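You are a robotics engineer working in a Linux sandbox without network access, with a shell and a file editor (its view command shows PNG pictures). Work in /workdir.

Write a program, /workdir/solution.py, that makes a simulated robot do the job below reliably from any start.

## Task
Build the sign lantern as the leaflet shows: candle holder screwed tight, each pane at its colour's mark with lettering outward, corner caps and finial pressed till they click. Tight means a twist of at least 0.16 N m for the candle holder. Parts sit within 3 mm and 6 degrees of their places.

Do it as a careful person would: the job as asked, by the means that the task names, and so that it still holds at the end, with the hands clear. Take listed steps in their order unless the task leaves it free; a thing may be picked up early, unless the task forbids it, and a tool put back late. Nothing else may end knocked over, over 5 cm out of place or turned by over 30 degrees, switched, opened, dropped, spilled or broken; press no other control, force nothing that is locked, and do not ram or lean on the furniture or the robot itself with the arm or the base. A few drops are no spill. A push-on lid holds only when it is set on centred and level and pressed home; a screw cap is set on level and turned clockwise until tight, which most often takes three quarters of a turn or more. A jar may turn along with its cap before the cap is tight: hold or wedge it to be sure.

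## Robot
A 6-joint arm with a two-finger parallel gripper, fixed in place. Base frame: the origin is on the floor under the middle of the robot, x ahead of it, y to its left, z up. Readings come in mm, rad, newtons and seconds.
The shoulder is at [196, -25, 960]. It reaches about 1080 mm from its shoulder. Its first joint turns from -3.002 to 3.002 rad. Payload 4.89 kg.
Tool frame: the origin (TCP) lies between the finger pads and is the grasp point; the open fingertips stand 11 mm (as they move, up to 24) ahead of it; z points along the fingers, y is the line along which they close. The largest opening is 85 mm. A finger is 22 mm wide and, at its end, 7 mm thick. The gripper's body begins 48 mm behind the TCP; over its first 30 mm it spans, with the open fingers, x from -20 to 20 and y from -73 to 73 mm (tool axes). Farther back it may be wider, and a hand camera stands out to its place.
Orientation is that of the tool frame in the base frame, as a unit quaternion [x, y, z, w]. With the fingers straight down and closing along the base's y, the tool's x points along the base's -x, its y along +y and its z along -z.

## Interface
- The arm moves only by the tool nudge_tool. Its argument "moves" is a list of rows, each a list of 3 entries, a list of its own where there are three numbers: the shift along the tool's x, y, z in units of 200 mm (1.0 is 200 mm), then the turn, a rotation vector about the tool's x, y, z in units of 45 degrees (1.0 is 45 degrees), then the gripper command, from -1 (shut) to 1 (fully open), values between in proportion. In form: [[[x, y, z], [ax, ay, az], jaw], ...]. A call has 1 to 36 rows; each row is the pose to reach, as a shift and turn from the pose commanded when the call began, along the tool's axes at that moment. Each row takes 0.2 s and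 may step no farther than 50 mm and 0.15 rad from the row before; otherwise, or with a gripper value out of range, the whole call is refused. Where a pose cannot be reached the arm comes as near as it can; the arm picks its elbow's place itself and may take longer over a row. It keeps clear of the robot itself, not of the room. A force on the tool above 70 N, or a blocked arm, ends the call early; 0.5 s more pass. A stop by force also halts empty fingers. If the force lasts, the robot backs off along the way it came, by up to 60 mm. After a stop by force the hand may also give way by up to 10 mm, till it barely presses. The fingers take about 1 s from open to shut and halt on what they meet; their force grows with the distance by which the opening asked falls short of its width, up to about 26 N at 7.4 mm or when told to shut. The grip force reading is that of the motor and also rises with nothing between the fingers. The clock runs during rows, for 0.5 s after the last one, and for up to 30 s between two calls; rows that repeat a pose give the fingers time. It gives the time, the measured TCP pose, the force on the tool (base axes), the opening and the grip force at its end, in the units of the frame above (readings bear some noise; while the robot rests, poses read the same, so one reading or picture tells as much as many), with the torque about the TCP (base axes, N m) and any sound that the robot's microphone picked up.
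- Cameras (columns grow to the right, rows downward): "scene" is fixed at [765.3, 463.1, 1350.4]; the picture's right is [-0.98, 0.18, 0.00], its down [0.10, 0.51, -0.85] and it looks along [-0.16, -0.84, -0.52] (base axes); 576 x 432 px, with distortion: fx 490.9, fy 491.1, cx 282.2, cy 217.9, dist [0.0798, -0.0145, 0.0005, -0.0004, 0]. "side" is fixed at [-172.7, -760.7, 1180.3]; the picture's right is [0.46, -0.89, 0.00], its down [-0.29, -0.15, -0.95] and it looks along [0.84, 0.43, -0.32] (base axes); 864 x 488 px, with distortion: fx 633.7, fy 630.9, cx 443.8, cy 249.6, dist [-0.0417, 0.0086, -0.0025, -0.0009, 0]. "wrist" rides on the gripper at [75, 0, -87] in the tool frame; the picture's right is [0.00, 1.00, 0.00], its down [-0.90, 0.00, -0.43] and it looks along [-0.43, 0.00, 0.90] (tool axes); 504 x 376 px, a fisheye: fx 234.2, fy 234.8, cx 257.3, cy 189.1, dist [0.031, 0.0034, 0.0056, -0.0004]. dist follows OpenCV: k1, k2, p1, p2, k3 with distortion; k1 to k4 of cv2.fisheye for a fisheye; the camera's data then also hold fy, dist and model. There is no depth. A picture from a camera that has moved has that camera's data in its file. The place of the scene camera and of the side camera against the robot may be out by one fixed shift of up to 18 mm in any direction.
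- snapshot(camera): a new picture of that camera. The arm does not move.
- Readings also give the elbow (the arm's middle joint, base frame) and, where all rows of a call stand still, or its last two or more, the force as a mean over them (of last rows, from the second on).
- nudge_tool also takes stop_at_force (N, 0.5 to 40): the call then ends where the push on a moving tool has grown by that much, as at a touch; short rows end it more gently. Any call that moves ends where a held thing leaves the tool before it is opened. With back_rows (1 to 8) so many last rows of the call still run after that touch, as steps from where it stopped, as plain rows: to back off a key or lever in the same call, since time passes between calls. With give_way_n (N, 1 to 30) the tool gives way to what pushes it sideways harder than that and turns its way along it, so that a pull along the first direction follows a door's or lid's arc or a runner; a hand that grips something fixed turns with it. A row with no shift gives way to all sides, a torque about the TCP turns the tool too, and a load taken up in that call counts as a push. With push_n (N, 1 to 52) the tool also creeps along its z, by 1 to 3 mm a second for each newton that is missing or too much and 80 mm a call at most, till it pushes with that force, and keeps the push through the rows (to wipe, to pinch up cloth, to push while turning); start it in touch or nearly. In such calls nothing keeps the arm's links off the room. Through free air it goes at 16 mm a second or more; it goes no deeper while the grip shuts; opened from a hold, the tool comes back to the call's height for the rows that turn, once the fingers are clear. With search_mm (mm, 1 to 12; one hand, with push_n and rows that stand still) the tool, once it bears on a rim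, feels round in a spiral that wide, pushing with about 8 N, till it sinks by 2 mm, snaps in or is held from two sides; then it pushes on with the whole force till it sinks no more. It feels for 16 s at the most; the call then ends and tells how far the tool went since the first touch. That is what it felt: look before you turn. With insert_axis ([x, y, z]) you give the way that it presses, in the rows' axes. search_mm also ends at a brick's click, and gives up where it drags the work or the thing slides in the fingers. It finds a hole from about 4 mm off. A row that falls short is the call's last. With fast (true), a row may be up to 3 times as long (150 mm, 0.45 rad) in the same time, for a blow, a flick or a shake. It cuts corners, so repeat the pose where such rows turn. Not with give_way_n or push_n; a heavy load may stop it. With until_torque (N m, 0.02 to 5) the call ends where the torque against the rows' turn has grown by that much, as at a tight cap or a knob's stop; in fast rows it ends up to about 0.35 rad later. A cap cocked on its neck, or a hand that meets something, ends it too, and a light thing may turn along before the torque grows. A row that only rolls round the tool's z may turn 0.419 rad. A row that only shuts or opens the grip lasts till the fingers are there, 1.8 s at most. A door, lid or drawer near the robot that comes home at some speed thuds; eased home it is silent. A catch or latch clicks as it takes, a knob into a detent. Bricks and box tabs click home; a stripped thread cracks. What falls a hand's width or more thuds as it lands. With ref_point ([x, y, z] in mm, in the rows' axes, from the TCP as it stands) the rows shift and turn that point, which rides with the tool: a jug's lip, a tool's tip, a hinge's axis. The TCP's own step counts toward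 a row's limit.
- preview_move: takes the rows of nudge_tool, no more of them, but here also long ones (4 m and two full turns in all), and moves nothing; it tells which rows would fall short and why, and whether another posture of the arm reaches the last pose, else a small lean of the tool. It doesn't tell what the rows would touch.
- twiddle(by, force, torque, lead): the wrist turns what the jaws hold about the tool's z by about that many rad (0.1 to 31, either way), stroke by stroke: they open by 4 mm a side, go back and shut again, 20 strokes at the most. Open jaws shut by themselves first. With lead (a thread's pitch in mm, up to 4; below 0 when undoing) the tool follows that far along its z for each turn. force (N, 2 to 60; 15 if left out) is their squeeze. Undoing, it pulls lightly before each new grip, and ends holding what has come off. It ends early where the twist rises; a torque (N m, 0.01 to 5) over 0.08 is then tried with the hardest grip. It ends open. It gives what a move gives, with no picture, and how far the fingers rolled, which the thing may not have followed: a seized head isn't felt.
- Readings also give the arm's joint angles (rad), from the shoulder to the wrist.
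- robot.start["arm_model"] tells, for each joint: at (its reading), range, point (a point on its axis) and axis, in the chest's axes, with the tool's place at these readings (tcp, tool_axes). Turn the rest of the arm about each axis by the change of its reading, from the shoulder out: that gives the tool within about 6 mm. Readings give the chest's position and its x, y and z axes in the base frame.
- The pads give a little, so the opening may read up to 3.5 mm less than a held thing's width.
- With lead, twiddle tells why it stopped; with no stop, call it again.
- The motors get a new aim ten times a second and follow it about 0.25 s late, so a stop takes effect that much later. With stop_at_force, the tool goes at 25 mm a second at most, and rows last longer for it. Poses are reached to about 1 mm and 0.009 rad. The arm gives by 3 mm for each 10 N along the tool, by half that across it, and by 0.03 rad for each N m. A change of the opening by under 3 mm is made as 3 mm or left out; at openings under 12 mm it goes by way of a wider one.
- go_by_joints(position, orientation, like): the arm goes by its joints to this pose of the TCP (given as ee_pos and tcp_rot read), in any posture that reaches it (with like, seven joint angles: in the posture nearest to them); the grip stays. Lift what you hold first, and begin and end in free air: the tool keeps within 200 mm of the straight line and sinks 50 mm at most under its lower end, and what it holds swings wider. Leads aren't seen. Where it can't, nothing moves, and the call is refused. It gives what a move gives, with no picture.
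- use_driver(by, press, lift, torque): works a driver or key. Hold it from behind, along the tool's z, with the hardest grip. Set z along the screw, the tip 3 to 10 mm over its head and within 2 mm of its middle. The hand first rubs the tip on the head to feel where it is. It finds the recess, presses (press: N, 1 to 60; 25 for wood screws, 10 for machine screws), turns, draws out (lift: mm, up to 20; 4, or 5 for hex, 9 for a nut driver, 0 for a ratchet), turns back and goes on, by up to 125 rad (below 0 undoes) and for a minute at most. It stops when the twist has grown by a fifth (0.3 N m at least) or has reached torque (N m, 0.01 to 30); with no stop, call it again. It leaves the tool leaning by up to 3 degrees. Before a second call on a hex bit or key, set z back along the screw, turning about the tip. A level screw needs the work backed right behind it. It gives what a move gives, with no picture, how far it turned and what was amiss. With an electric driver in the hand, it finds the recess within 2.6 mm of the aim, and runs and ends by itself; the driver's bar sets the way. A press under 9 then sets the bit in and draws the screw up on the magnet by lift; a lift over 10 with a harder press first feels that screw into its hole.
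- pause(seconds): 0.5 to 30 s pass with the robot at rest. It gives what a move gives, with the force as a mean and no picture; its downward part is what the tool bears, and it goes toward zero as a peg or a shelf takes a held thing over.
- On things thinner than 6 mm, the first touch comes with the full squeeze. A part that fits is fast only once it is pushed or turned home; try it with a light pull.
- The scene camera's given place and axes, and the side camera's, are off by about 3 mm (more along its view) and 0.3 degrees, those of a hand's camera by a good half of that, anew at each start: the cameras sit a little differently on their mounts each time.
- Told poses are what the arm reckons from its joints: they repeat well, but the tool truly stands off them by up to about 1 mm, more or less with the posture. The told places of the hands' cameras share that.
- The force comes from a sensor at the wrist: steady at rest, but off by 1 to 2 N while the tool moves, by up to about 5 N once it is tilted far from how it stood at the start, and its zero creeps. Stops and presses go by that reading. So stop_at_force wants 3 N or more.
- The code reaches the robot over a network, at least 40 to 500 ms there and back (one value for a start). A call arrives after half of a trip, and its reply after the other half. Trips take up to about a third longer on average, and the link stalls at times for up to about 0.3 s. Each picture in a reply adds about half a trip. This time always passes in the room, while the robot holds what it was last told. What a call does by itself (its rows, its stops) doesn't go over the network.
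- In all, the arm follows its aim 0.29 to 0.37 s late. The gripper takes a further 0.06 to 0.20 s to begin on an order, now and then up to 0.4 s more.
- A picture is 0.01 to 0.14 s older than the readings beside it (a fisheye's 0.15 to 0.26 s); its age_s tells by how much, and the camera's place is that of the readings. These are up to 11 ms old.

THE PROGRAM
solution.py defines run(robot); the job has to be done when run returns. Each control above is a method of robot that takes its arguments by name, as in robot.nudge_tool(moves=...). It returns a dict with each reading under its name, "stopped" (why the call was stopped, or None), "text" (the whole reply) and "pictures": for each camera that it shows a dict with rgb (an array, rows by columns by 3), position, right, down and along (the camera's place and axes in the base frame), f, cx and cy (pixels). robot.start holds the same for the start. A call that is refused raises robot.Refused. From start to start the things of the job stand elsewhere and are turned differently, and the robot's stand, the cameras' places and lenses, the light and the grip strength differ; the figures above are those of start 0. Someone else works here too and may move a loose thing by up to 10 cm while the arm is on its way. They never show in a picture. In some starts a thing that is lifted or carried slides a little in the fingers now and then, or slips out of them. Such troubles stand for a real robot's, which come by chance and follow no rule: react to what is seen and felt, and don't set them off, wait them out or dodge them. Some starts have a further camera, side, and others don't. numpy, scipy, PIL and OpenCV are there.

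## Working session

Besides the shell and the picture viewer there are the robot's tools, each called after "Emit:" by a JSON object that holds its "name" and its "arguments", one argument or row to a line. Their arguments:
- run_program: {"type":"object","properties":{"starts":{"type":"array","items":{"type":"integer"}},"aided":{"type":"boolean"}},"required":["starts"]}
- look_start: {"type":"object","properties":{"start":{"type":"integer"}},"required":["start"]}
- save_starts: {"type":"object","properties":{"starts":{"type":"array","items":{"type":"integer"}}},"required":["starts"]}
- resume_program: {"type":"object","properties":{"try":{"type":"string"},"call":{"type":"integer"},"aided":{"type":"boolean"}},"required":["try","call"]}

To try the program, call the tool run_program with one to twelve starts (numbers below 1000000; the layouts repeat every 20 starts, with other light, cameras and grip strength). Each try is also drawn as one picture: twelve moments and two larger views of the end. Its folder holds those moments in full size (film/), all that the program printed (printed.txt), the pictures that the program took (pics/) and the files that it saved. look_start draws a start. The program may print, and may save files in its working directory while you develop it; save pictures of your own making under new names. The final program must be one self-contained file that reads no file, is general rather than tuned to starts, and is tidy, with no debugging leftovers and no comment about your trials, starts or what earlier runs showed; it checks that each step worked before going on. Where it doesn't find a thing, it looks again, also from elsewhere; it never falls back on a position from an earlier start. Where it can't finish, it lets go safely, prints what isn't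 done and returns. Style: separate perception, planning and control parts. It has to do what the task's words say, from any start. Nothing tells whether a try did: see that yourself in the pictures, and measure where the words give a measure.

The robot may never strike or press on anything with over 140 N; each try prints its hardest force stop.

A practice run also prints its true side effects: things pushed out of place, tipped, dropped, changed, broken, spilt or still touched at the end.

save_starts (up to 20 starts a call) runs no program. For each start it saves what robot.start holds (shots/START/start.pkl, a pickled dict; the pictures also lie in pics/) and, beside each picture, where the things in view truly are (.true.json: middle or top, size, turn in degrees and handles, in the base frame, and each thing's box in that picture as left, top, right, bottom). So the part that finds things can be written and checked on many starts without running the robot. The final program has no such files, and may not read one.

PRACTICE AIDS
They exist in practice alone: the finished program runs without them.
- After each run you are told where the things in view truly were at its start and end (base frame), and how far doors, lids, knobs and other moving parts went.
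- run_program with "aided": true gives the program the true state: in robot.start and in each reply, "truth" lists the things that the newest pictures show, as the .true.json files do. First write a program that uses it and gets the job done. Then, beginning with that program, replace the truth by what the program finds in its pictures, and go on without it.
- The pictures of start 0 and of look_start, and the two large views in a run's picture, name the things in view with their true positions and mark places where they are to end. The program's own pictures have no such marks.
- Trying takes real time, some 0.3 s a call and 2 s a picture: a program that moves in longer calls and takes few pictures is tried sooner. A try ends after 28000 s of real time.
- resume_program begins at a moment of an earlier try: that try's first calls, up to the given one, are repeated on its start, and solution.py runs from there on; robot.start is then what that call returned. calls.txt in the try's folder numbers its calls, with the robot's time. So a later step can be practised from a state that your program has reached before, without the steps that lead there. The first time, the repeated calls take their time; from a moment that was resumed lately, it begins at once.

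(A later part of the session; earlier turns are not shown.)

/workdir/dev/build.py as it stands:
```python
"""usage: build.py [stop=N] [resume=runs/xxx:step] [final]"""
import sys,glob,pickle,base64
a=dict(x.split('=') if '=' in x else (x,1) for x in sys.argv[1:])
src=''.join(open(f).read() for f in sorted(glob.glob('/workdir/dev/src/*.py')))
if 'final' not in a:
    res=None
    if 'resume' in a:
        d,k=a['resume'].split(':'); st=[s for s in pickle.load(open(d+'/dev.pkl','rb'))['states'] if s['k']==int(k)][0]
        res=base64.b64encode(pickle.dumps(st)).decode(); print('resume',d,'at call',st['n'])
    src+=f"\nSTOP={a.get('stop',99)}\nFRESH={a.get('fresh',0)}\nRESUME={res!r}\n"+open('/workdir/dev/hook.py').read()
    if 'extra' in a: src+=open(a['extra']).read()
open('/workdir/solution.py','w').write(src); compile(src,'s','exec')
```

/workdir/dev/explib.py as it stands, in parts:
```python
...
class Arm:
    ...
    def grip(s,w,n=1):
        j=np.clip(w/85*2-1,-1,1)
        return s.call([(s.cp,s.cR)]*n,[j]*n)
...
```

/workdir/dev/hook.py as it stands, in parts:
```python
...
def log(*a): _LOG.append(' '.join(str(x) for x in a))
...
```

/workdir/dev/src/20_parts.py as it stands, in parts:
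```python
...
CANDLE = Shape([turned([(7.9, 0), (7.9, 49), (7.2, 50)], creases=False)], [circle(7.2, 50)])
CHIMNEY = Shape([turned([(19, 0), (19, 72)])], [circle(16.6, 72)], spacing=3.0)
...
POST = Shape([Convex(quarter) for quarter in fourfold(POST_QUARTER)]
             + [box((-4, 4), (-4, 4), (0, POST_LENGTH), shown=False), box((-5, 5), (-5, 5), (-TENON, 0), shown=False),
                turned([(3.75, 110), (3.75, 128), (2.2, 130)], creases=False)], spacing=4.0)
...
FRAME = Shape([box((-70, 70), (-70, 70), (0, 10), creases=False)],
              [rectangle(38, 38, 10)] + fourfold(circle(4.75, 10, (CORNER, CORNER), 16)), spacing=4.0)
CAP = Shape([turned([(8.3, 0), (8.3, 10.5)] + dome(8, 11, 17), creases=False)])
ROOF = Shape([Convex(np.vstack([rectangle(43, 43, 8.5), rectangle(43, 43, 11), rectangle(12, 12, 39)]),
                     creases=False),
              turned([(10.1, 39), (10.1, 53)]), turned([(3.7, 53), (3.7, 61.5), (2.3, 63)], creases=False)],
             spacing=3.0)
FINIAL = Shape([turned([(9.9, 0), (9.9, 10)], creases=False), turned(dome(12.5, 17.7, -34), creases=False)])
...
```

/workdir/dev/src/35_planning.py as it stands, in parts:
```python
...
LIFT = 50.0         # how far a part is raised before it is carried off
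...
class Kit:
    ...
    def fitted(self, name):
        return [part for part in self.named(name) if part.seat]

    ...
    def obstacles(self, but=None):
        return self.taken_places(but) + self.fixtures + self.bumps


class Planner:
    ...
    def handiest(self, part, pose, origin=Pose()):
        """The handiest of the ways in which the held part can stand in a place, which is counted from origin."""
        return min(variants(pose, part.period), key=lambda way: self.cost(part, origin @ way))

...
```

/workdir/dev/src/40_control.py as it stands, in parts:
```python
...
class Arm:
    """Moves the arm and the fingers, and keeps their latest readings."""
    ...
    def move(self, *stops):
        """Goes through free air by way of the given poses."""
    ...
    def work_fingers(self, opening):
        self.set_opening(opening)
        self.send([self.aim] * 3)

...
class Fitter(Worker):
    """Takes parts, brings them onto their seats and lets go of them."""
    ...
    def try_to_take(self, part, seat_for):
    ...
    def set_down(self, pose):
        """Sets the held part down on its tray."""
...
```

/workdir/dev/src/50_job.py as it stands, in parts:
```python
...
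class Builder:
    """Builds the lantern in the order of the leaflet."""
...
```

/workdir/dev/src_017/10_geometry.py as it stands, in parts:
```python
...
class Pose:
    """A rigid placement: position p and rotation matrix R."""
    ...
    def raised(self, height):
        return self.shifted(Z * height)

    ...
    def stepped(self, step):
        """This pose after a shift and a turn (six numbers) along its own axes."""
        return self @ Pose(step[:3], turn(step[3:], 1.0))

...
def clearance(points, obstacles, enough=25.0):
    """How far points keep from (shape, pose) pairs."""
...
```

```bash
cd /workdir; python dev/an.py 020 330 | cut -c1-360
```

```text
## 020_start48
  1 candle holder : #37 NOTE staged drop 36 ; #47 NOTE found candle holder [ 464.5 -540.3  733. ] yaw 0.0 tilt 0.0
  2 candle : #125 NOTE staged drop 37 ; #135 NOTE found candle [ 416.7 -492.7  733. ] yaw 0.0 tilt 0.0 ; #154 press
  3 chimney : #167 NOTE staged drop 59 ; #177 NOTE found chimney [ 520.3 -596.3  733. ] yaw 0.0 tilt 0.0
  5 post 2 : #229 NOTE staged drop 46 ; #235 HELD[58] v1 g1.85 0.,0.,-20.5 sw-0.0,-0.0,-0.0 ; #237 BUMP ; #239 HELD[59] v2 g1.70 8.8,0.,-24. sw0.0,-4.5,0.0 ; #239 HELD[59] v1 g1.08 6.1,0.,-28.5 sw-0.0,-4.0,0.0 ; #243 press ; #245 SEARCH [-2.4,1.4,-0.5] ; #246 GAP 37.0 ; #247 NOTE attempt 1 ; #249 HELD[60] v1 g1.87 6.9,0.,-25.3 sw-0.0,-4.0,0.
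## 020_start49
  1 candle holder : #40 NOTE staged drop 39 ; #50 NOTE found candle holder [ 561.9 -440.6  733.5] yaw 0.0 tilt 0.0
  2 candle : #119 NOTE staged drop 42 ; #129 NOTE found candle [ 509.1 -396.2  733.5] yaw 0.0 tilt 0.0
  3 chimney : #159 NOTE staged drop 29 ; #165 HELD[40] v1 g3.10 -0.,0.,-28.2 sw0.0,0.0,0.0 ; #168 HELD[41] v2 g2.96 -0.,0.,-28.2 sw0.0,0.0,0.0 ; #168 HELD[41] v1 g2.74 0.,-0.,-28.2 sw0.0,0.0,0.0
  5 post 2 : #204 NOTE staged drop 48 ; #210 HELD[52] v1 g0.23 -0.,0.,-26. sw0.0,0.0,-0.0 ; #212 BUMP ; #214 HELD[53] v2 g1.45 9.3,0.,-24.7 sw-0.0,-4.5,0.0 ; #214 HELD[53] v1 g1.22 8.8,0.,-25.7 sw-0.0,-4.5,0.0 ; #218 press ; #220 SEARCH [-0.9,-1.8,-0.4] ; #221 GAP 37.5 ; #222 NOTE attempt 1 ; #224 HELD[54] v1 g0.84 5.7,-0.,-24.3 sw0.0,-3.2,-
## 020_start51
  1 candle holder : #39 NOTE staged drop 39 ; #49 NOTE found candle holder [ 449.2 -476.2  733.4] yaw 0.0 tilt 0.0 ; #67 press
  2 candle : #129 NOTE staged drop 57 ; #139 NOTE found candle [ 399.9 -431.9  733.4] yaw 0.0 tilt 0.0
  3 chimney : #167 NOTE staged drop 28 ; #173 HELD[40] v1 g3.23 0.,-0.,-28. sw0.0,0.0,-0.0 ; #176 HELD[41] v2 g3.31 0.,-0.,-28. sw0.0,0.0,-0.0 ; #176 HELD[41] v1 g3.39 0.,-0.,-28. sw0.0,0.0,-0.0
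  4 post 1 : #190 NOTE staged drop 37 ; #196 HELD[46] v1 g2.15 0.,0.,-36. sw0.0,0.0,0.0 ; #199 HELD[47] v2 g2.70 0.,0.,-36. sw0.0,0.0,0.0 ; #199 HELD[47] v1 g2.99 0.,0.,-36. sw0.0,0.0,0.0
  5 post 2 : #218 NOTE staged drop 40 ; #224 HELD[52] v1 g3.14 -0.,-0.,-41. sw0.0,0.0,-0.0 ; #227 HELD[53] v2 g3.26 -0.,-0.,-41. sw0.0,0.0,-0.0 ; #227 HELD[53] v1 g3.15 -0.,-0.,-41. sw0.0,0.0,-0.0
  6 post 3 : #242 NOTE staged drop 40 ; #258 look_at[63] POST s0.38/331 d[3.4,7.7,0.0] ; #258 NOTE found post [ 448.9 -350.4  749.4] yaw 133.2 tilt 0.0 ; #260 look_over[64] POST s0.17/166 d[4.7,-0.1,0.0] ; #272 look_at[70] POST s0.30/331 d[2.5,6.0,0.0] ; #272 NOTE found post [ 447.8 -350.5  749.4] yaw 133.2 tilt 0.0 ; #274 look_over[71] POST
## 020_start57
  1 candle holder : #36 NOTE staged drop 39 ; #46 NOTE found candle holder [ 400.7 -432.7  732.7] yaw 0.0 tilt 0.0
  2 candle : #127 NOTE staged drop 51 ; #137 NOTE found candle [ 347.6 -392.   732.7] yaw 0.0 tilt 0.0
  3 chimney : #168 NOTE staged drop 32 ; #174 HELD[40] v1 g2.96 0.,0.,-31.5 sw0.0,-0.0,-0.0 ; #177 HELD[41] v2 g3.08 0.,0.,-31.5 sw0.0,-0.0,-0.0 ; #177 HELD[41] v1 g3.12 0.,0.,-31.5 sw0.0,-0.0,-0.0
  6 post 3 : #238 GAP 2.1
  8 yellow pane : #274 NOTE staged drop 25 ; #290 GAP 5.0
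  9 blue pane : #306 NOTE staged drop 58 ; #322 NOTE found blue pane [ 318.2 -571.5  732.7] yaw 50.0 tilt 0.2 ; #326 look_over[85] PANE s0.41/160 d[-4.9,-3.7,0.0] ; #336 NOTE found blue pane [ 316.7 -576.6  732.7] yaw 52.0 tilt 1.7 ; #340 look_over[90] PANE s0.42/258 d[-1.8,2.2,0.0] ; #350 NOTE found blue pane [ 316.9 -577.1  732.7] yaw 50.3 ti
```

```bash
cd /workdir; cat > dev/x_drop.py <<'E'
import random
_rng = random.Random()
_take = Fitter.take; _dropped = set(); _mode = [0]
def _t(self, part, seat_for=None):
    arm = self.arm; first = id(part) not in _dropped; _dropped.add(id(part)); n = len(self.kit.fitted(part.kind.name))
    if first and ((part.shape is POST and n == 1) or part.kind.name == 'blue pane'):
        self.try_to_take(part, seat_for); log('NOTE staged stay'); arm.work_fingers(part.grip.width + 6); arm.move(arm.aim.raised(80)); arm.work_fingers(0); arm.move(arm.aim.raised(5))
    _take(self, part, seat_for)
    if first and part.shape in (CANDLE, FINIAL) or first and part.shape is CAP and n == 2:
        old = part.pose; tray = min(self.kit.trays, key=lambda t: np.linalg.norm(t.p - old.p))
        spots = [tray @ np.array([sx * 165., y, -4]) for sx in (-1, 1) for y in range(-140, 141, 20)]
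        spots = [s for s in spots if np.linalg.norm(s - self.kit.base.p) < 260 and clearance(s[None] + 15 * Z, self.kit.obstacles(), 100) > 24]
        s = min(spots, key=lambda s: np.linalg.norm(s - old.p)); log(f'NOTE staged table {s}')
        self.set_down(self.planner.handiest(part, Pose(s))); part.pose = old; _take(self, part, seat_for)
    elif first and part.shape in (FRAME, CAP, ROOF):
        h = _rng.uniform(25, 70); log(f'NOTE staged drop {h:.0f}'); arm.move(arm.aim.raised(h - LIFT))
        arm.work_fingers(part.grip.width + 3.5); arm.work_fingers(0); arm.move(arm.aim.raised(LIFT))
    if first and (part.shape is CHIMNEY or part.kind.name == 'orange pane'):
        log('NOTE staged base'); self.kit.base = self.kit.base.stepped([30, -25, 0, 0, 0, 12])
Fitter.take = _t
_press = Arm.press; _put = Builder.put_on
def _p(self, name, seat, click=False):
    skip = name == 'finial' or (name == 'corner cap' and len(self.kit.fitted(name)) == 1)
    Arm.press = (lambda a, f, **k: None if (f in (16, 23, 30)) else _press(a, f, **k)) if skip else _press
    return _put(self, name, seat, click)
Builder.put_on = _p
E
python dev/build.py extra=dev/x_drop.py
```

```text
(no output)
```

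Emit:
{"name": "run_program", "arguments": {
  "starts": [57,48,49]
}}

```text
start 57: the program ran to its end; ended at 1124 s after 540 calls; force stops 1, the hardest at 80 N; side effects: none; picture: runs/021_start57/film.png
truly, at the start (base frame, mm): sign lantern base middle [527.0, -296.0, 751.0], turned -130.0 degrees; sign candle middle [349.0, -392.0, 759.0], turned -128.0 degrees; glass chimney middle [465.0, -483.0, 770.0], turned -128.0 degrees; lantern post middle [854.0, -129.0, 807.0], turned -138.0 degrees; lantern post middle [807.0, -171.0, 807.0], turned -138.0 degrees; lantern post middle [761.0, -212.0, 807.0], turned -138.0 degrees; lantern post middle [715.0, -253.0, 807.0], turned -138.0 degrees; green lantern pane middle [323.0, -553.0, 788.0], turned -128.0 degrees; orange lantern pane middle [391.0, -606.0, 788.0], turned -128.0 degrees; blue lantern pane middle [289.0, -527.0, 788.0], turned -128.0 degrees; yellow lantern pane middle [357.0, -580.0, 788.0], turned -128.0 degrees; lantern top frame middle [710.0, -41.0, 747.0], turned -138.0 degrees; lantern roof middle [225.0, -477.0, 765.0], turned -128.0 degrees; candle holder middle [402.0, -433.0, 747.0], turned -128.0 degrees; corner cap middle [575.0, -85.0, 743.0], turned -138.0 degrees; corner cap middle [609.0, -124.0, 743.0], turned -138.0 degrees
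truly, at the end (base frame, mm): sign lantern base middle [527.0, -296.0, 751.0], turned -130.0 degrees; sign candle middle [527.0, -296.0, 800.0], turned -94.0 degrees; glass chimney middle [528.0, -296.0, 811.0], turned -124.0 degrees; lantern post middle [522.0, -218.0, 816.0], turned 140.0 degrees; lantern post middle [450.0, -302.0, 816.0], turned -131.0 degrees; lantern post middle [605.0, -290.0, 816.0], turned 139.0 degrees; lantern post middle [533.0, -374.0, 816.0], turned -131.0 degrees; green lantern pane middle [486.0, -260.0, 812.0], turned -131.0 degrees; orange lantern pane middle [492.0, -339.0, 812.0], turned -41.0 degrees; blue lantern pane middle [569.0, -332.0, 812.0], turned 49.0 degrees; yellow lantern pane middle [564.0, -255.0, 812.0], turned 139.0 degrees; lantern top frame middle [527.0, -297.0, 873.0], turned 139.0 degrees; lantern roof middle [224.0, -476.0, 765.0], turned -128.0 degrees; candle holder middle [527.0, -296.0, 774.0], turned 53.0 degrees; corner cap middle [605.0, -290.0, 888.0], turned -123.0 degrees; corner cap middle [610.0, -124.0, 743.0], turned -138.0 degrees
Stopped at corner cap 3: the arm was stopped: stopped in row 16: the force on the tool passed its limit at 80 N (the readings are from after the stop); the commanded pose is now the measured one. Not done: corner cap 3, corner cap 4, roof, finial.

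start 48: the program ran to its end; ended at 1545 s after 719 calls; force stops 0; side effects: none; picture: runs/021_start48/film.png
truly, at the start (base frame, mm): sign lantern base middle [601.0, -427.0, 751.0], turned -142.0 degrees; sign candle middle [416.0, -493.0, 759.0], turned -135.0 degrees; glass chimney middle [520.0, -597.0, 770.0], turned -135.0 degrees; lantern post middle [884.0, -236.0, 807.0], turned -135.0 degrees; lantern post middle [840.0, -280.0, 807.0], turned -135.0 degrees; lantern post middle [796.0, -324.0, 807.0], turned -135.0 degrees; lantern post middle [753.0, -367.0, 807.0], turned -135.0 degrees; green lantern pane middle [371.0, -650.0, 788.0], turned -135.0 degrees; orange lantern pane middle [431.0, -711.0, 788.0], turned -135.0 degrees; blue lantern pane middle [340.0, -620.0, 788.0], turned -135.0 degrees; yellow lantern pane middle [401.0, -681.0, 788.0], turned -135.0 degrees; lantern top frame middle [735.0, -155.0, 747.0], turned -135.0 degrees; lantern roof middle [282.0, -562.0, 765.0], turned -135.0 degrees; candle holder middle [463.0, -541.0, 747.0], turned -135.0 degrees; corner cap middle [603.0, -207.0, 743.0], turned -135.0 degrees; corner cap middle [640.0, -244.0, 743.0], turned -135.0 degrees
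truly, at the end (base frame, mm): sign lantern base middle [600.0, -427.0, 751.0], turned -142.0 degrees; sign candle middle [600.0, -427.0, 800.0], turned 54.0 degrees; glass chimney middle [599.0, -427.0, 811.0], turned -141.0 degrees; lantern post middle [523.0, -418.0, 816.0], turned -145.0 degrees; lantern post middle [591.0, -504.0, 816.0], turned 128.0 degrees; lantern post middle [677.0, -436.0, 816.0], turned 128.0 degrees; lantern post middle [610.0, -350.0, 816.0], turned -140.0 degrees; green lantern pane middle [567.0, -384.0, 812.0], turned -142.0 degrees; orange lantern pane middle [557.0, -462.0, 812.0], turned -52.0 degrees; blue lantern pane middle [634.0, -470.0, 812.0], turned 39.0 degrees; yellow lantern pane middle [644.0, -393.0, 812.0], turned 128.0 degrees; lantern top frame middle [600.0, -427.0, 873.0], turned 128.0 degrees; lantern roof middle [600.0, -427.0, 903.0], turned -142.0 degrees; candle holder middle [600.0, -427.0, 774.0], turned 47.0 degrees; corner cap middle [610.0, -350.0, 888.0], turned -156.0 degrees; corner cap middle [591.0, -504.0, 888.0], turned -147.0 degrees
The lantern is built.

start 49: the program ran to its end; ended at 906 s after 402 calls; force stops 0; side effects: none; picture: runs/021_start49/film.png
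truly, at the start (base frame, mm): sign lantern base middle [648.0, -272.0, 751.0], turned -149.0 degrees; sign candle middle [510.0, -396.0, 759.0], turned -130.0 degrees; glass chimney middle [622.0, -491.0, 770.0], turned -130.0 degrees; lantern post middle [998.0, -132.0, 807.0], turned -135.0 degrees; lantern post middle [953.0, -176.0, 807.0], turned -135.0 degrees; lantern post middle [909.0, -219.0, 807.0], turned -135.0 degrees; lantern post middle [865.0, -263.0, 807.0], turned -135.0 degrees; green lantern pane middle [478.0, -556.0, 788.0], turned -130.0 degrees; orange lantern pane middle [544.0, -611.0, 788.0], turned -130.0 degrees; blue lantern pane middle [445.0, -528.0, 788.0], turned -130.0 degrees; yellow lantern pane middle [511.0, -584.0, 788.0], turned -130.0 degrees; lantern top frame middle [850.0, -51.0, 747.0], turned -135.0 degrees; lantern roof middle [402.0, -452.0, 765.0], turned -22.0 degrees; candle holder middle [561.0, -439.0, 747.0], turned -130.0 degrees; corner cap middle [717.0, -101.0, 743.0], turned -135.0 degrees; corner cap middle [754.0, -138.0, 743.0], turned -135.0 degrees
truly, at the end (base frame, mm): sign lantern base middle [648.0, -272.0, 751.0], turned -149.0 degrees; sign candle middle [648.0, -272.0, 800.0], turned -127.0 degrees; glass chimney middle [648.0, -272.0, 811.0], turned -129.0 degrees; lantern post middle [666.0, -197.0, 816.0], turned -148.0 degrees; lantern post middle [573.0, -253.0, 816.0], turned -149.0 degrees; lantern post middle [724.0, -291.0, 816.0], turned 122.0 degrees; lantern post middle [630.0, -348.0, 816.0], turned -150.0 degrees; green lantern pane middle [477.0, -556.0, 788.0], turned -130.0 degrees; orange lantern pane middle [597.0, -651.0, 738.0], turned -128.0 degrees; blue lantern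 pane middle [678.0, -319.0, 812.0], turned 31.0 degrees; yellow lantern pane middle [696.0, -243.0, 812.0], turned 121.0 degrees; lantern top frame middle [850.0, -51.0, 747.0], turned -135.0 degrees; lantern roof middle [402.0, -452.0, 765.0], turned -22.0 degrees; candle holder middle [648.0, -272.0, 774.0], turned -20.0 degrees; corner cap middle [717.0, -101.0, 743.0], turned -135.0 degrees; corner cap middle [754.0, -138.0, 743.0], turned -135.0 degrees
Stopped at orange pane: the orange pane does not go into its place. Not done: orange pane, green pane, top frame, corner cap 1, corner cap 2, corner cap 3, corner cap 4, roof, finial.
```

```bash
cd /workdir; python dev/an.py 021 400 | cut -c1-430
```

```text
## 021_start48
  2 candle : #113 NOTE staged table [ 452.9 -403.6  729. ] ; #119 look_over[22] CANDLE s0.00/128 d[-2.7,-3.3,0.0] ; #125 NOTE found candle [ 450.8 -404.3  729. ] yaw 0.0 tilt 0.0
  3 chimney : #157 NOTE staged base ; #159 line_up[35] BASE s0.13/191 d[3.1,-1.6,0.0] ; #161 NOTE attempt 1
  5 post 2 : #199 NOTE staged stay ; #209 look_at[51] POST s0.65/582 d[-0.3,-2.5,0.0] ; #209 NOTE found post [ 840.  -279.4  749. ] yaw -134.5 tilt 0.0
  6 post 3 : #251 press ; #253 SEARCH [-1.0,-2.2,-0.8] ; #254 GAP 14.3 ; #255 NOTE attempt 1 ; #257 HELD[63] v1 g1.22 3.2,0.,0.4 sw-0.0,-2.7,-0.0 ; #260 HELD[64] v2 g0.89 2.9,0.,0.3 sw-0.0,-2.5,0.0 ; #260 HELD[64] v1 g0.58 2.9,0.,0.3 sw-0.0,-2.5,0.0
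  7 post 4 : #276 HELD[69] v1 g0.99 -0.,0.,-3.3 sw0.0,0.0,0.0 ; #279 HELD[70] v2 g1.05 0.,0.,-3.2 sw0.0,0.0,0.0 ; #279 HELD[70] v1 g1.15 0.,0.,-3.5 sw0.0,0.0,0.0
  9 blue pane : #323 NOTE staged stay ; #333 NOTE found blue pane [ 341.6 -619.9  733. ] yaw 45.6 tilt 0.1 ; #355 GAP 5.8
  10 orange pane : #372 NOTE staged base ; #374 line_up[97] BASE s0.23/80 d[-0.3,-1.7,0.0] ; #380 NOTE attempt 1
  11 green pane : #407 line_up[108] BASE s0.96/78 d[2.0,0.4,0.0]
  12 top frame : #431 NOTE staged drop 29 ; #441 NOTE found top frame [ 737. -158.  741.] yaw 46.4 tilt 0.0
  13 corner cap 1 : #471 NOTE staged drop 40 ; #481 NOTE found corner cap [ 713.3 -316.   733. ] yaw 0.0 tilt 0.0
  14 corner cap 2 : #511 NOTE staged drop 52 ; #521 NOTE found corner cap [ 640.1 -243.6  733. ] yaw 0.0 tilt 0.0
  15 corner cap 3 : #555 NOTE staged table [ 552.9 -267.8  729. ] ; #561 look_over[150] CAP s0.00/52 d[1.4,-4.5,0.0] ; #567 NOTE found corner cap [ 553.8 -268.7  729. ] yaw 0.0 tilt 0.0 ; #583 line_up[158] POST_PIN s0.38/16 d[0.1,0.3,0.0]
  16 corner cap 4 : #602 NOTE staged drop 61 ; #612 NOTE found corner cap [ 676.6 -280.8  733. ] yaw 0.0 tilt 0.0 ; #629 GAP 2.4
  17 roof : #643 NOTE staged drop 42 ; #653 NOTE found roof [ 283.6 -558.2  733. ] yaw 46.0 tilt 0.0
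  18 finial : #680 NOTE staged table [ 424.6 -375.3  729. ] ; #686 look_over[187] FINIAL s0.00/68 d[-4.2,-0.7,0.0] ; #692 NOTE found finial [ 422.5 -374.6  729. ] yaw 0.0 tilt 0.0 ; #712 confirm[196] FINIAL s0.84/70 d[-0.7,0.8,2.1]
## 021_start49
  2 candle : #101 NOTE staged table [ 554.3 -318.1  729.3] ; #107 look_over[22] CANDLE s0.00/128 d[-1.9,3.3,0.0] ; #113 NOTE found candle [ 552.5 -318.5  733.3] yaw 0.0 tilt 0.0 ; #124 HELD[29] v1 g0.73 0.,0.,-3.2 sw0.0,-0.0,-0.0 ; #127 HELD[30] v2 g0.72 0.,0.,-3.2 sw0.0,-0.0,-0.0 ; #127 HELD[30] v1 g0.57 0.,0.,-3.2 sw0.0,-0.0,-0.0 ; #131 press ; #132 GAP 6.3
  3 chimney : #144 NOTE staged base ; #146 line_up[35] BASE s0.14/198 d[0.7,-0.0,0.0] ; #148 NOTE attempt 1
  5 post 2 : #188 NOTE staged stay ; #198 look_at[51] POST s0.71/581 d[1.5,-3.2,0.0] ; #198 NOTE found post [ 865.  -263.8  749.3] yaw 134.9 tilt 0.0
  6 post 3 : #240 confirm[63] POST s0.75/112 d[1.7,-3.2,-1.9]
  9 blue pane : #297 NOTE staged stay ; #307 NOTE found blue pane [ 445.8 -529.3  733.3] yaw 49.9 tilt 0.1
  10 orange pane : #347 NOTE staged base ; #349 line_up[95] BASE s0.26/74 d[-0.9,1.3,0.0] ; #355 NOTE attempt 1 ; #357 line_up[99] BASE s0.19/86 d[2.7,-1.8,0.0] ; #363 NOTE attempt 2 ; #365 line_up[103] BASE s0.19/102 d[0.2,-0.7,0.0] ; #371 NOTE attempt 3 ; #373 line_up[107] BASE s0.19/91 d[-0.8,3.2,0.0] ; #379 NOTE attempt 4 ; #381 line_up[111] BASE s0.29/88 d[-0.7,1.6,0.0] ; #387 NOTE attempt 5 ; #389 line_up[115]
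## 021_start57
  2 candle : #106 NOTE staged table [ 404.  -323.5  728.6] ; #112 look_over[22] CANDLE s0.00/128 d[-0.0,4.0,0.0] ; #118 NOTE found candle [ 402.8 -324.6  728.6] yaw 0.0 tilt 0.0
  3 chimney : #147 NOTE staged base ; #149 line_up[35] BASE s0.13/200 d[-2.0,2.2,0.0] ; #151 NOTE attempt 1
  5 post 2 : #192 NOTE staged stay ; #202 look_at[51] POST s0.76/581 d[1.6,-3.3,0.0] ; #202 NOTE found post [ 714.2 -253.2  748.6] yaw 131.5 tilt 0.0 ; #214 HELD[55] v1 g1.68 0.,-0.,-10. sw0.0,0.0,0.0 ; #217 HELD[56] v2 g1.52 0.,-0.,-10. sw0.0,0.0,0.0 ; #217 HELD[56] v1 g1.31 0.,-0.,-10. sw0.0,0.0,0.0 ; #221 press ; #223 SEARCH [3.1,-0.3,-15.3]
  9 blue pane : #301 NOTE staged stay ; #311 NOTE found blue pane [ 289.6 -527.2  732.6] yaw 51.6 tilt 1.1 ; #326 line_up[88] BASE s0.83/121 d[-0.4,2.3,0.0]
  10 orange pane : #352 NOTE staged base ; #354 line_up[95] BASE s0.23/72 d[2.2,1.7,0.0] ; #360 NOTE attempt 1
  11 green pane : #392 GAP 2.5
  12 top frame : #404 NOTE staged drop 49 ; #414 NOTE found top frame [714.5 -44.6 740.6] yaw 41.0 tilt 0.0
  13 corner cap 1 : #444 NOTE staged drop 47 ; #454 NOTE found corner cap [574.  -85.7 732.6] yaw 0.0 tilt 0.0
  14 corner cap 2 : #486 NOTE staged drop 59 ; #496 NOTE found corner cap [ 678.  -201.   732.6] yaw 0.0 tilt 0.0
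  15 corner cap 3 : #532 NOTE staged table [ 563.  -192.7  728.6] ; #533 STOP the force on the tool passed its limit at 80 N (the readings are from after the stop); the ; #533 STOP {self.stopped}") ; #533     raise Trouble(f"the arm was stopped: {self.stopped}") ; #533 STOP stopped in row 16: the force on the tool passed its limit at 80 N (the readings are from a ; #533 ol passed its limit at 80 N (the readings are f
```

```bash
cd /workdir; ls; wc -l dev/src/*; cat dev/src/00* dev/src/10_geometry.py dev/src/20_parts.py
```

```text
dev
pics
runs
shots
solution.py
start0
tmp
  207 dev/src/10_geometry.py
  112 dev/src/20_parts.py
  442 dev/src/30_perception.py
  268 dev/src/35_planning.py
  462 dev/src/40_control.py
  152 dev/src/50_job.py
 1643 total
import copy
import functools
import itertools

import cv2
import numpy as np
from scipy.spatial import ConvexHull
from scipy.spatial.transform import Rotation


class Trouble(Exception):
    """A step did not work out as it should."""


# ======================================================================================
# Geometry (lengths in mm, angles in degrees unless a name says otherwise)
# ======================================================================================

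X, Y, Z = np.eye(3)


def turn(axis, degrees):
    return Rotation.from_rotvec(np.radians(degrees) * np.asarray(axis, float)).as_matrix()


def rotation_vector(matrix):
    return np.degrees(Rotation.from_matrix(matrix).as_rotvec())


def unit(v):
    return v / (np.linalg.norm(v, axis=-1, keepdims=True) + 1e-12)


def wrap(angle, period=360.0):
    return (angle + period / 2) % period - period / 2


def heading(v):
    return float(np.degrees(np.arctan2(v[1], v[0])))


class Pose:
    """A rigid placement: position p and rotation matrix R."""

    def __init__(self, p=(0, 0, 0), R=None):
        self.p = np.array(p, float)
        R = np.eye(3) if R is None else np.array(R, float)
        self.R = 1.5 * R - 0.5 * R @ R.T @ R        # keeps rounding errors from piling up

    @staticmethod
    def upright(p, yaw=0.0):
        return Pose(p, turn(Z, yaw))

    def __matmul__(self, other):
        if isinstance(other, Pose):
            return Pose(self.R @ other.p + self.p, self.R @ other.R)
        return np.asarray(other, float) @ self.R.T + self.p

    def inverse(self):
        return Pose(-self.R.T @ self.p, self.R.T)

    def shifted(self, shift):
        return Pose(self.p + shift, self.R)

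    def raised(self, height):
        return self.shifted(Z * height)

    def at_height(self, z):
        return Pose([self.p[0], self.p[1], z], self.R)

    def stepped(self, step):
        """This pose after a shift and a turn (six numbers) along its own axes."""
        return self @ Pose(step[:3], turn(step[3:], 1.0))

    def towards(self, other, share):
        swing = rotation_vector(self.R.T @ other.R)
        return Pose(self.p + share * (other.p - self.p), self.R @ turn(swing, share))

    @property
    def yaw(self):
        return heading(self.R[:, 0])

    @property
    def tilt(self):
        return float(np.degrees(np.arccos(np.clip(self.R[2, 2], -1, 1))))


class Convex:
    """A convex piece of a part: it hides what lies behind it and shows its outline."""

    def __init__(self, vertices, creases=True, shown=True):
        hull = ConvexHull(vertices)
        self.centre = hull.points[hull.vertices].mean(0)
        self.radius = np.linalg.norm(hull.points - self.centre, axis=1).max()
        self.planes = np.unique(hull.equations.round(6), axis=0)
        self.creases, self.shown = creases, shown
        normals, ends, faces = hull.equations[:, :3], [], []
        for i, (corners, others) in enumerate(zip(hull.simplices, hull.neighbors)):
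            for k, j in enumerate(others):
                if i < j and normals[i] @ normals[j] < 0.99999:
                    ends.append(hull.points[np.delete(corners, k)])
                    faces.append(normals[[i, j]])
        self.ends, self.faces = np.array(ends), np.array(faces)

    def distances(self, points):
        """How far points lie outside this piece, at the least."""
        return (points @ self.planes[:, :3].T + self.planes[:, 3]).max(1)

    def skin(self, spacing):
        """Points all over the piece."""
        corners = self.ends.reshape(-1, 3)
        axes = [np.linspace(low, high, int((high - low) / spacing) + 2)
                for low, high in zip(corners.min(0), corners.max(0))]
        grid = np.stack(np.meshgrid(*axes), -1).reshape(-1, 3)
        return np.vstack([np.unique(corners, axis=0), grid[np.abs(self.distances(grid) + 0.4 * spacing) < 0.5 * spacing]])

    def edges_seen_from(self, eye):
        facing = np.einsum("nkc,nc->nk", self.faces, unit(eye - self.ends.mean(1)))
        outline = (facing[:, 0] > 0) != (facing[:, 1] > 0)
        sharp = (self.faces[:, 0] * self.faces[:, 1]).sum(1) < 0.8
        crease = sharp & (facing.min(1) > 0.15) & self.creases
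        return self.ends[(outline | crease) & self.shown]

    def hides(self, eye, points, margin=-0.15):
        """Which points lie in or behind this piece, grown by margin, as seen from eye."""
        start = self.planes[:, :3] @ eye + self.planes[:, 3] - margin
        slope = (points - eye) @ self.planes[:, :3].T
        slope[np.abs(slope) < 1e-9] = 1e-9
        reach = -start / slope
        enter = np.where(slope < 0, reach, 0.0).max(1)
        leave = np.where(slope > 0, reach, 1.0).min(1)
        return enter < leave


def box(x, y, z, **style):
    return Convex(list(itertools.product(x, y, z)), **style)


def circle(radius, z, centre=(0, 0), corners=40):
    a = np.linspace(0, 2 * np.pi, corners, endpoint=False)
    return np.stack([centre[0] + radius * np.cos(a), centre[1] + radius * np.sin(a), np.full(corners, z)], 1)


def rectangle(half_x, half_y, z, centre=(0, 0)):
    return np.array([[centre[0] + sx * half_x, centre[1] + sy * half_y, z]
                     for sx, sy in ((1, 1), (-1, 1), (-1, -1), (1, -1))], float)


def turned(profile, centre=(0, 0), **style):
    """A convex piece of revolution from (radius, height) pairs."""
    corners = 40 if max(r for r, _ in profile) > 6 else 20
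    return Convex(np.vstack([circle(r, z, centre, corners) for r, z in profile]), **style)


def fourfold(points):
    return [points @ turn(Z, 90 * k).T for k in range(4)]


class Shape:
    """A part's look: convex pieces, and closed lines that are drawn on top faces."""

    def __init__(self, pieces, lines=(), spacing=2.0):
        self.pieces, self.spacing = pieces, spacing
        self.lines = [np.stack([loop, np.roll(loop, -1, 0)], 1) for loop in lines]

    def skin(self):
        return np.vstack([piece.skin(8.0) for piece in self.pieces])

    @property
    def height(self):
        return self.skin[:, 2].max()

    def edges(self, eye):
        """Points on the edges that show from eye (in the part's frame), and their directions."""
        ends = np.concatenate([piece.edges_seen_from(eye) for piece in self.pieces] + self.lines)
        span = ends[:, 1] - ends[:, 0]
        length = np.linalg.norm(span, axis=1)
        counts = np.maximum(1, np.round(length / self.spacing)).astype(int)
        which = np.repeat(np.arange(len(ends)), counts)
        share = (np.concatenate([np.arange(n) for n in counts]) + 0.5) / counts[which]
        points = ends[which, 0] + span[which] * share[:, None]
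        shows = ~self.hides(eye, points)
        return points[shows], unit(span[which])[shows]

    def hides(self, eye, points, margin=-0.15):
        hidden = np.zeros(len(points), bool)
        rays = unit(points - eye)
        for piece in self.pieces:
            near = np.linalg.norm(np.cross(rays, piece.centre - eye), axis=1) < piece.radius + abs(margin)
            near &= ~hidden
            if near.any():
                hidden[near] = piece.hides(eye, points[near], margin)
        return hidden


def clearance(points, obstacles, enough=25.0):
    """How far points keep from (shape, pose) pairs."""
    least = enough
    for shape, pose in obstacles:
        local = pose.inverse() @ points
        for piece in shape.pieces:
            near = local[np.linalg.norm(local - piece.centre, axis=1) < piece.radius + least]
            if len(near):
                least = min(least, piece.distances(near).min())
    return least


# ======================================================================================
# The kit and the hand. A part's origin is the middle of the face on which it rests.
# ======================================================================================

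BASE_HEIGHT, TRAY_FLOOR = 28.0, 4.0
CORNER, MARK = 55.0, 66.6
POST_LENGTH, TENON, PIN = 110.0, 15.0, 20.0
PANE_HEIGHT, FRAME_THICKNESS = 108.0, 10.0


def dome(radius, centre, start=0):
    return [(radius * np.cos(a), centre + radius * np.sin(a)) for a in np.radians(np.arange(start, 90, 17))]


BASE = Shape([box((-75, 75), (-75, 75), (-20, 0), shown=False)],
             fourfold(rectangle(5.43, 5.43, 0.0, (CORNER, CORNER)))
             + fourfold(rectangle(6.73, 32.24, 0.5, (MARK, 0))), spacing=3.0)
HOLDER = Shape([turned([(15, 0), (15, 11.5)], shown=False), turned([(22.5, 11.3), (22.5, 22.9)])],
               [circle(20.3, 22.9), circle(8.9, 26), circle(11, 26)], spacing=3.0)
CANDLE = Shape([turned([(7.9, 0), (7.9, 49), (7.2, 50)], creases=False)], [circle(7.2, 50)])
CHIMNEY = Shape([turned([(19, 0), (19, 72)])], [circle(16.6, 72)], spacing=3.0)
POST_QUARTER = np.vstack([rectangle(3.5, 3.5, 0, (5.5, 5.5)), rectangle(3.5, 3.5, 105, (5.5, 5.5)),
                          rectangle(2.5, 2.5, POST_LENGTH, (6.5, 6.5))])
POST = Shape([Convex(quarter) for quarter in fourfold(POST_QUARTER)]
             + [box((-4, 4), (-4, 4), (0, POST_LENGTH), shown=False), box((-5, 5), (-5, 5), (-TENON, 0), shown=False),
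                turned([(3.75, 110), (3.75, 128), (2.2, 130)], creases=False)], spacing=4.0)
POST_PIN = Shape([turned([(3.75, 120), (3.75, 128), (2.2, 130)], creases=False)], spacing=1.0)
PANE = Shape([box((-50, 50), (-1.5, 1.5), (0, PANE_HEIGHT))], spacing=3.0)
FRAME = Shape([box((-70, 70), (-70, 70), (0, 10), creases=False)],
              [rectangle(38, 38, 10)] + fourfold(circle(4.75, 10, (CORNER, CORNER), 16)), spacing=4.0)
CAP = Shape([turned([(8.3, 0), (8.3, 10.5)] + dome(8, 11, 17), creases=False)])
ROOF = Shape([Convex(np.vstack([rectangle(43, 43, 8.5), rectangle(43, 43, 11), rectangle(12, 12, 39)]),
                     creases=False),
              turned([(10.1, 39), (10.1, 53)]), turned([(3.7, 53), (3.7, 61.5), (2.3, 63)], creases=False)],
             spacing=3.0)
FINIAL = Shape([turned([(9.9, 0), (9.9, 10)], creases=False), turned(dome(12.5, 17.7, -34), creases=False)])

# What the parts stand in and on, in the frame of the posts' row, the top frame, a pane and a tray.
RACK = Shape([box((-115, 115), (-16, 16), (-16, 0))])
RAILS = Shape([box((x - 5, x + 5), (-70, 70), (-8, 0)) for x in (-27, 27)])
CLIPS = Shape([box((x - 6, x + 6), (-8, 8), (0, 20)) for x in (-36, 36)])
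TRAY_RIM = Shape([box((s * 130, s * 136), (-151, 151), (0, 8)) for s in (-1, 1)]
                 + [box((-136, 136), (s * 145, s * 151), (0, 8)) for s in (-1, 1)])

# Hue (middle, half width), least saturation, and range of brightness.
COLOURS = {
    "brass": (52, 20, 0.35, (35, 256)), "red": (357, 13, 0.42, (45, 256)), "jade": (155, 12, 0.30, (40, 256)),
    "wood": (17, 13, 0.20, (18, 200)), "teal": (180, 13, 0.22, (35, 256)), "green": (145, 18, 0.38, (45, 256)),
    "yellow": (55, 11, 0.55, (70, 256)), "orange": (24, 9, 0.66, (110, 256)), "blue": (215, 14, 0.45, (50, 256)),
}
PANE_COLOURS = ("yellow", "blue", "orange", "green")


class Kind:
    """A kind of loose part, and what tells it from afar.

    Each sign is a colour, a ring that has it and a ring that has not; a ring is (height, inner, outer radius).
    """

    def __init__(self, name, shape, signs, least=0.6, count=1, rest=0.0, symmetry=None):
        self.name, self.shape, self.signs, self.count = name, shape, signs, count
        self.least = least            # how well a place has to show the signs, from 0 to 1
        self.rest = rest              # height of its origin over the tray's floor
        self.symmetry = symmetry      # turn after which it looks the same; None for round parts


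KINDS = {kind.name: kind for kind in [
    Kind("top frame", FRAME, [("wood", (10, 55, 67), (10, 0, 30)), ("wood", (10, 55, 67), (10, 102, 110))],
         rest=8.0, symmetry=90),
    Kind("roof", ROOF, [("red", (14, 26, 38), (14, 64, 72))], symmetry=90),
    *[Kind(f"{colour} pane", PANE, [(colour, (h, 0, 3), (120, 0, 3)) for h in (85, 102)], least=0.45, symmetry=180)
      for colour in PANE_COLOURS],
    Kind("candle holder", HOLDER, [("brass", (20, 0, 20), (20, 28, 34))], least=0.55),
    Kind("finial", FINIAL, [("jade", (18, 0, 10), (18, 18, 24))], least=0.5),
    Kind("candle", CANDLE, [("red", (h, 0, 6), (h, 13, 19)) for h in (10, 28, 46)], least=0.4),
    Kind("corner cap", CAP, [("brass", (11, 0, 6), (11, 14, 20))], count=4),
    Kind("post", POST, [("wood", (h, 0, 7), (h, 17, 23)) for h in (20, 50, 80, 104)],
         least=0.3, count=4, rest=16.0, symmetry=90),
    Kind("chimney", CHIMNEY, [("glass", (72, 16.5, 19), (72, 21.5, 25)), ("glass", (72, 16.5, 19), (72, 10, 14))],
         least=0.25),
]}

CAMERA_IN_TOOL = Pose([75, 0, -87], np.array([[0, 1, 0], [-0.90226, 0, -0.43119], [-0.43119, 0, 0.90226]]).T)


def fingertip_lead(opening):
    """How far the fingertips stand ahead of the TCP."""
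    return float(np.interp(opening, [0, 15, 30, 45, 60, 85], [23.7, 24.3, 23.7, 21.6, 18.7, 11.0]))


@functools.lru_cache(maxsize=None)
def hand_shape(opening):
    """The fingers and the gripper's body, in the tool frame."""
    tip, gap = fingertip_lead(opening), opening / 2
    pieces = [box((-21, 21), (-45, 45), (-80, -54))]
    for s in (-1, 1):
        pad = [(x, s * y, z) for x in (-11, 11) for y, z in
               ((gap, tip), (gap + 7.5, tip), (gap + 14, tip - 22), (gap + 14, tip - 40), (gap, tip - 40))]
        link = [(x, s * y, z) for x in (-19, 19) for y, z in
                ((gap + 1, tip - 38), (gap + 16, tip - 35), (gap + 32, tip - 46), (62 + 0.3 * gap, -72), (8, -75))]
        pieces += [Convex(pad), Convex(link)]
    return Shape(pieces)


def fingertips(opening):
    """The space just ahead of the fingers, in the tool frame."""
    tip, gap = fingertip_lead(opening), opening / 2
    return Shape([box((-11, 11), (s * gap, s * (gap + 7.5)), (tip - 2, tip + 30)) for s in (-1, 1)])


WRIST = Shape([box((35, 100), (-25, 25), (-125, -70)), turned([(42, -78), (48, -120), (48, -220)])])cat: 'dev/src/00*': No such file or directory
```

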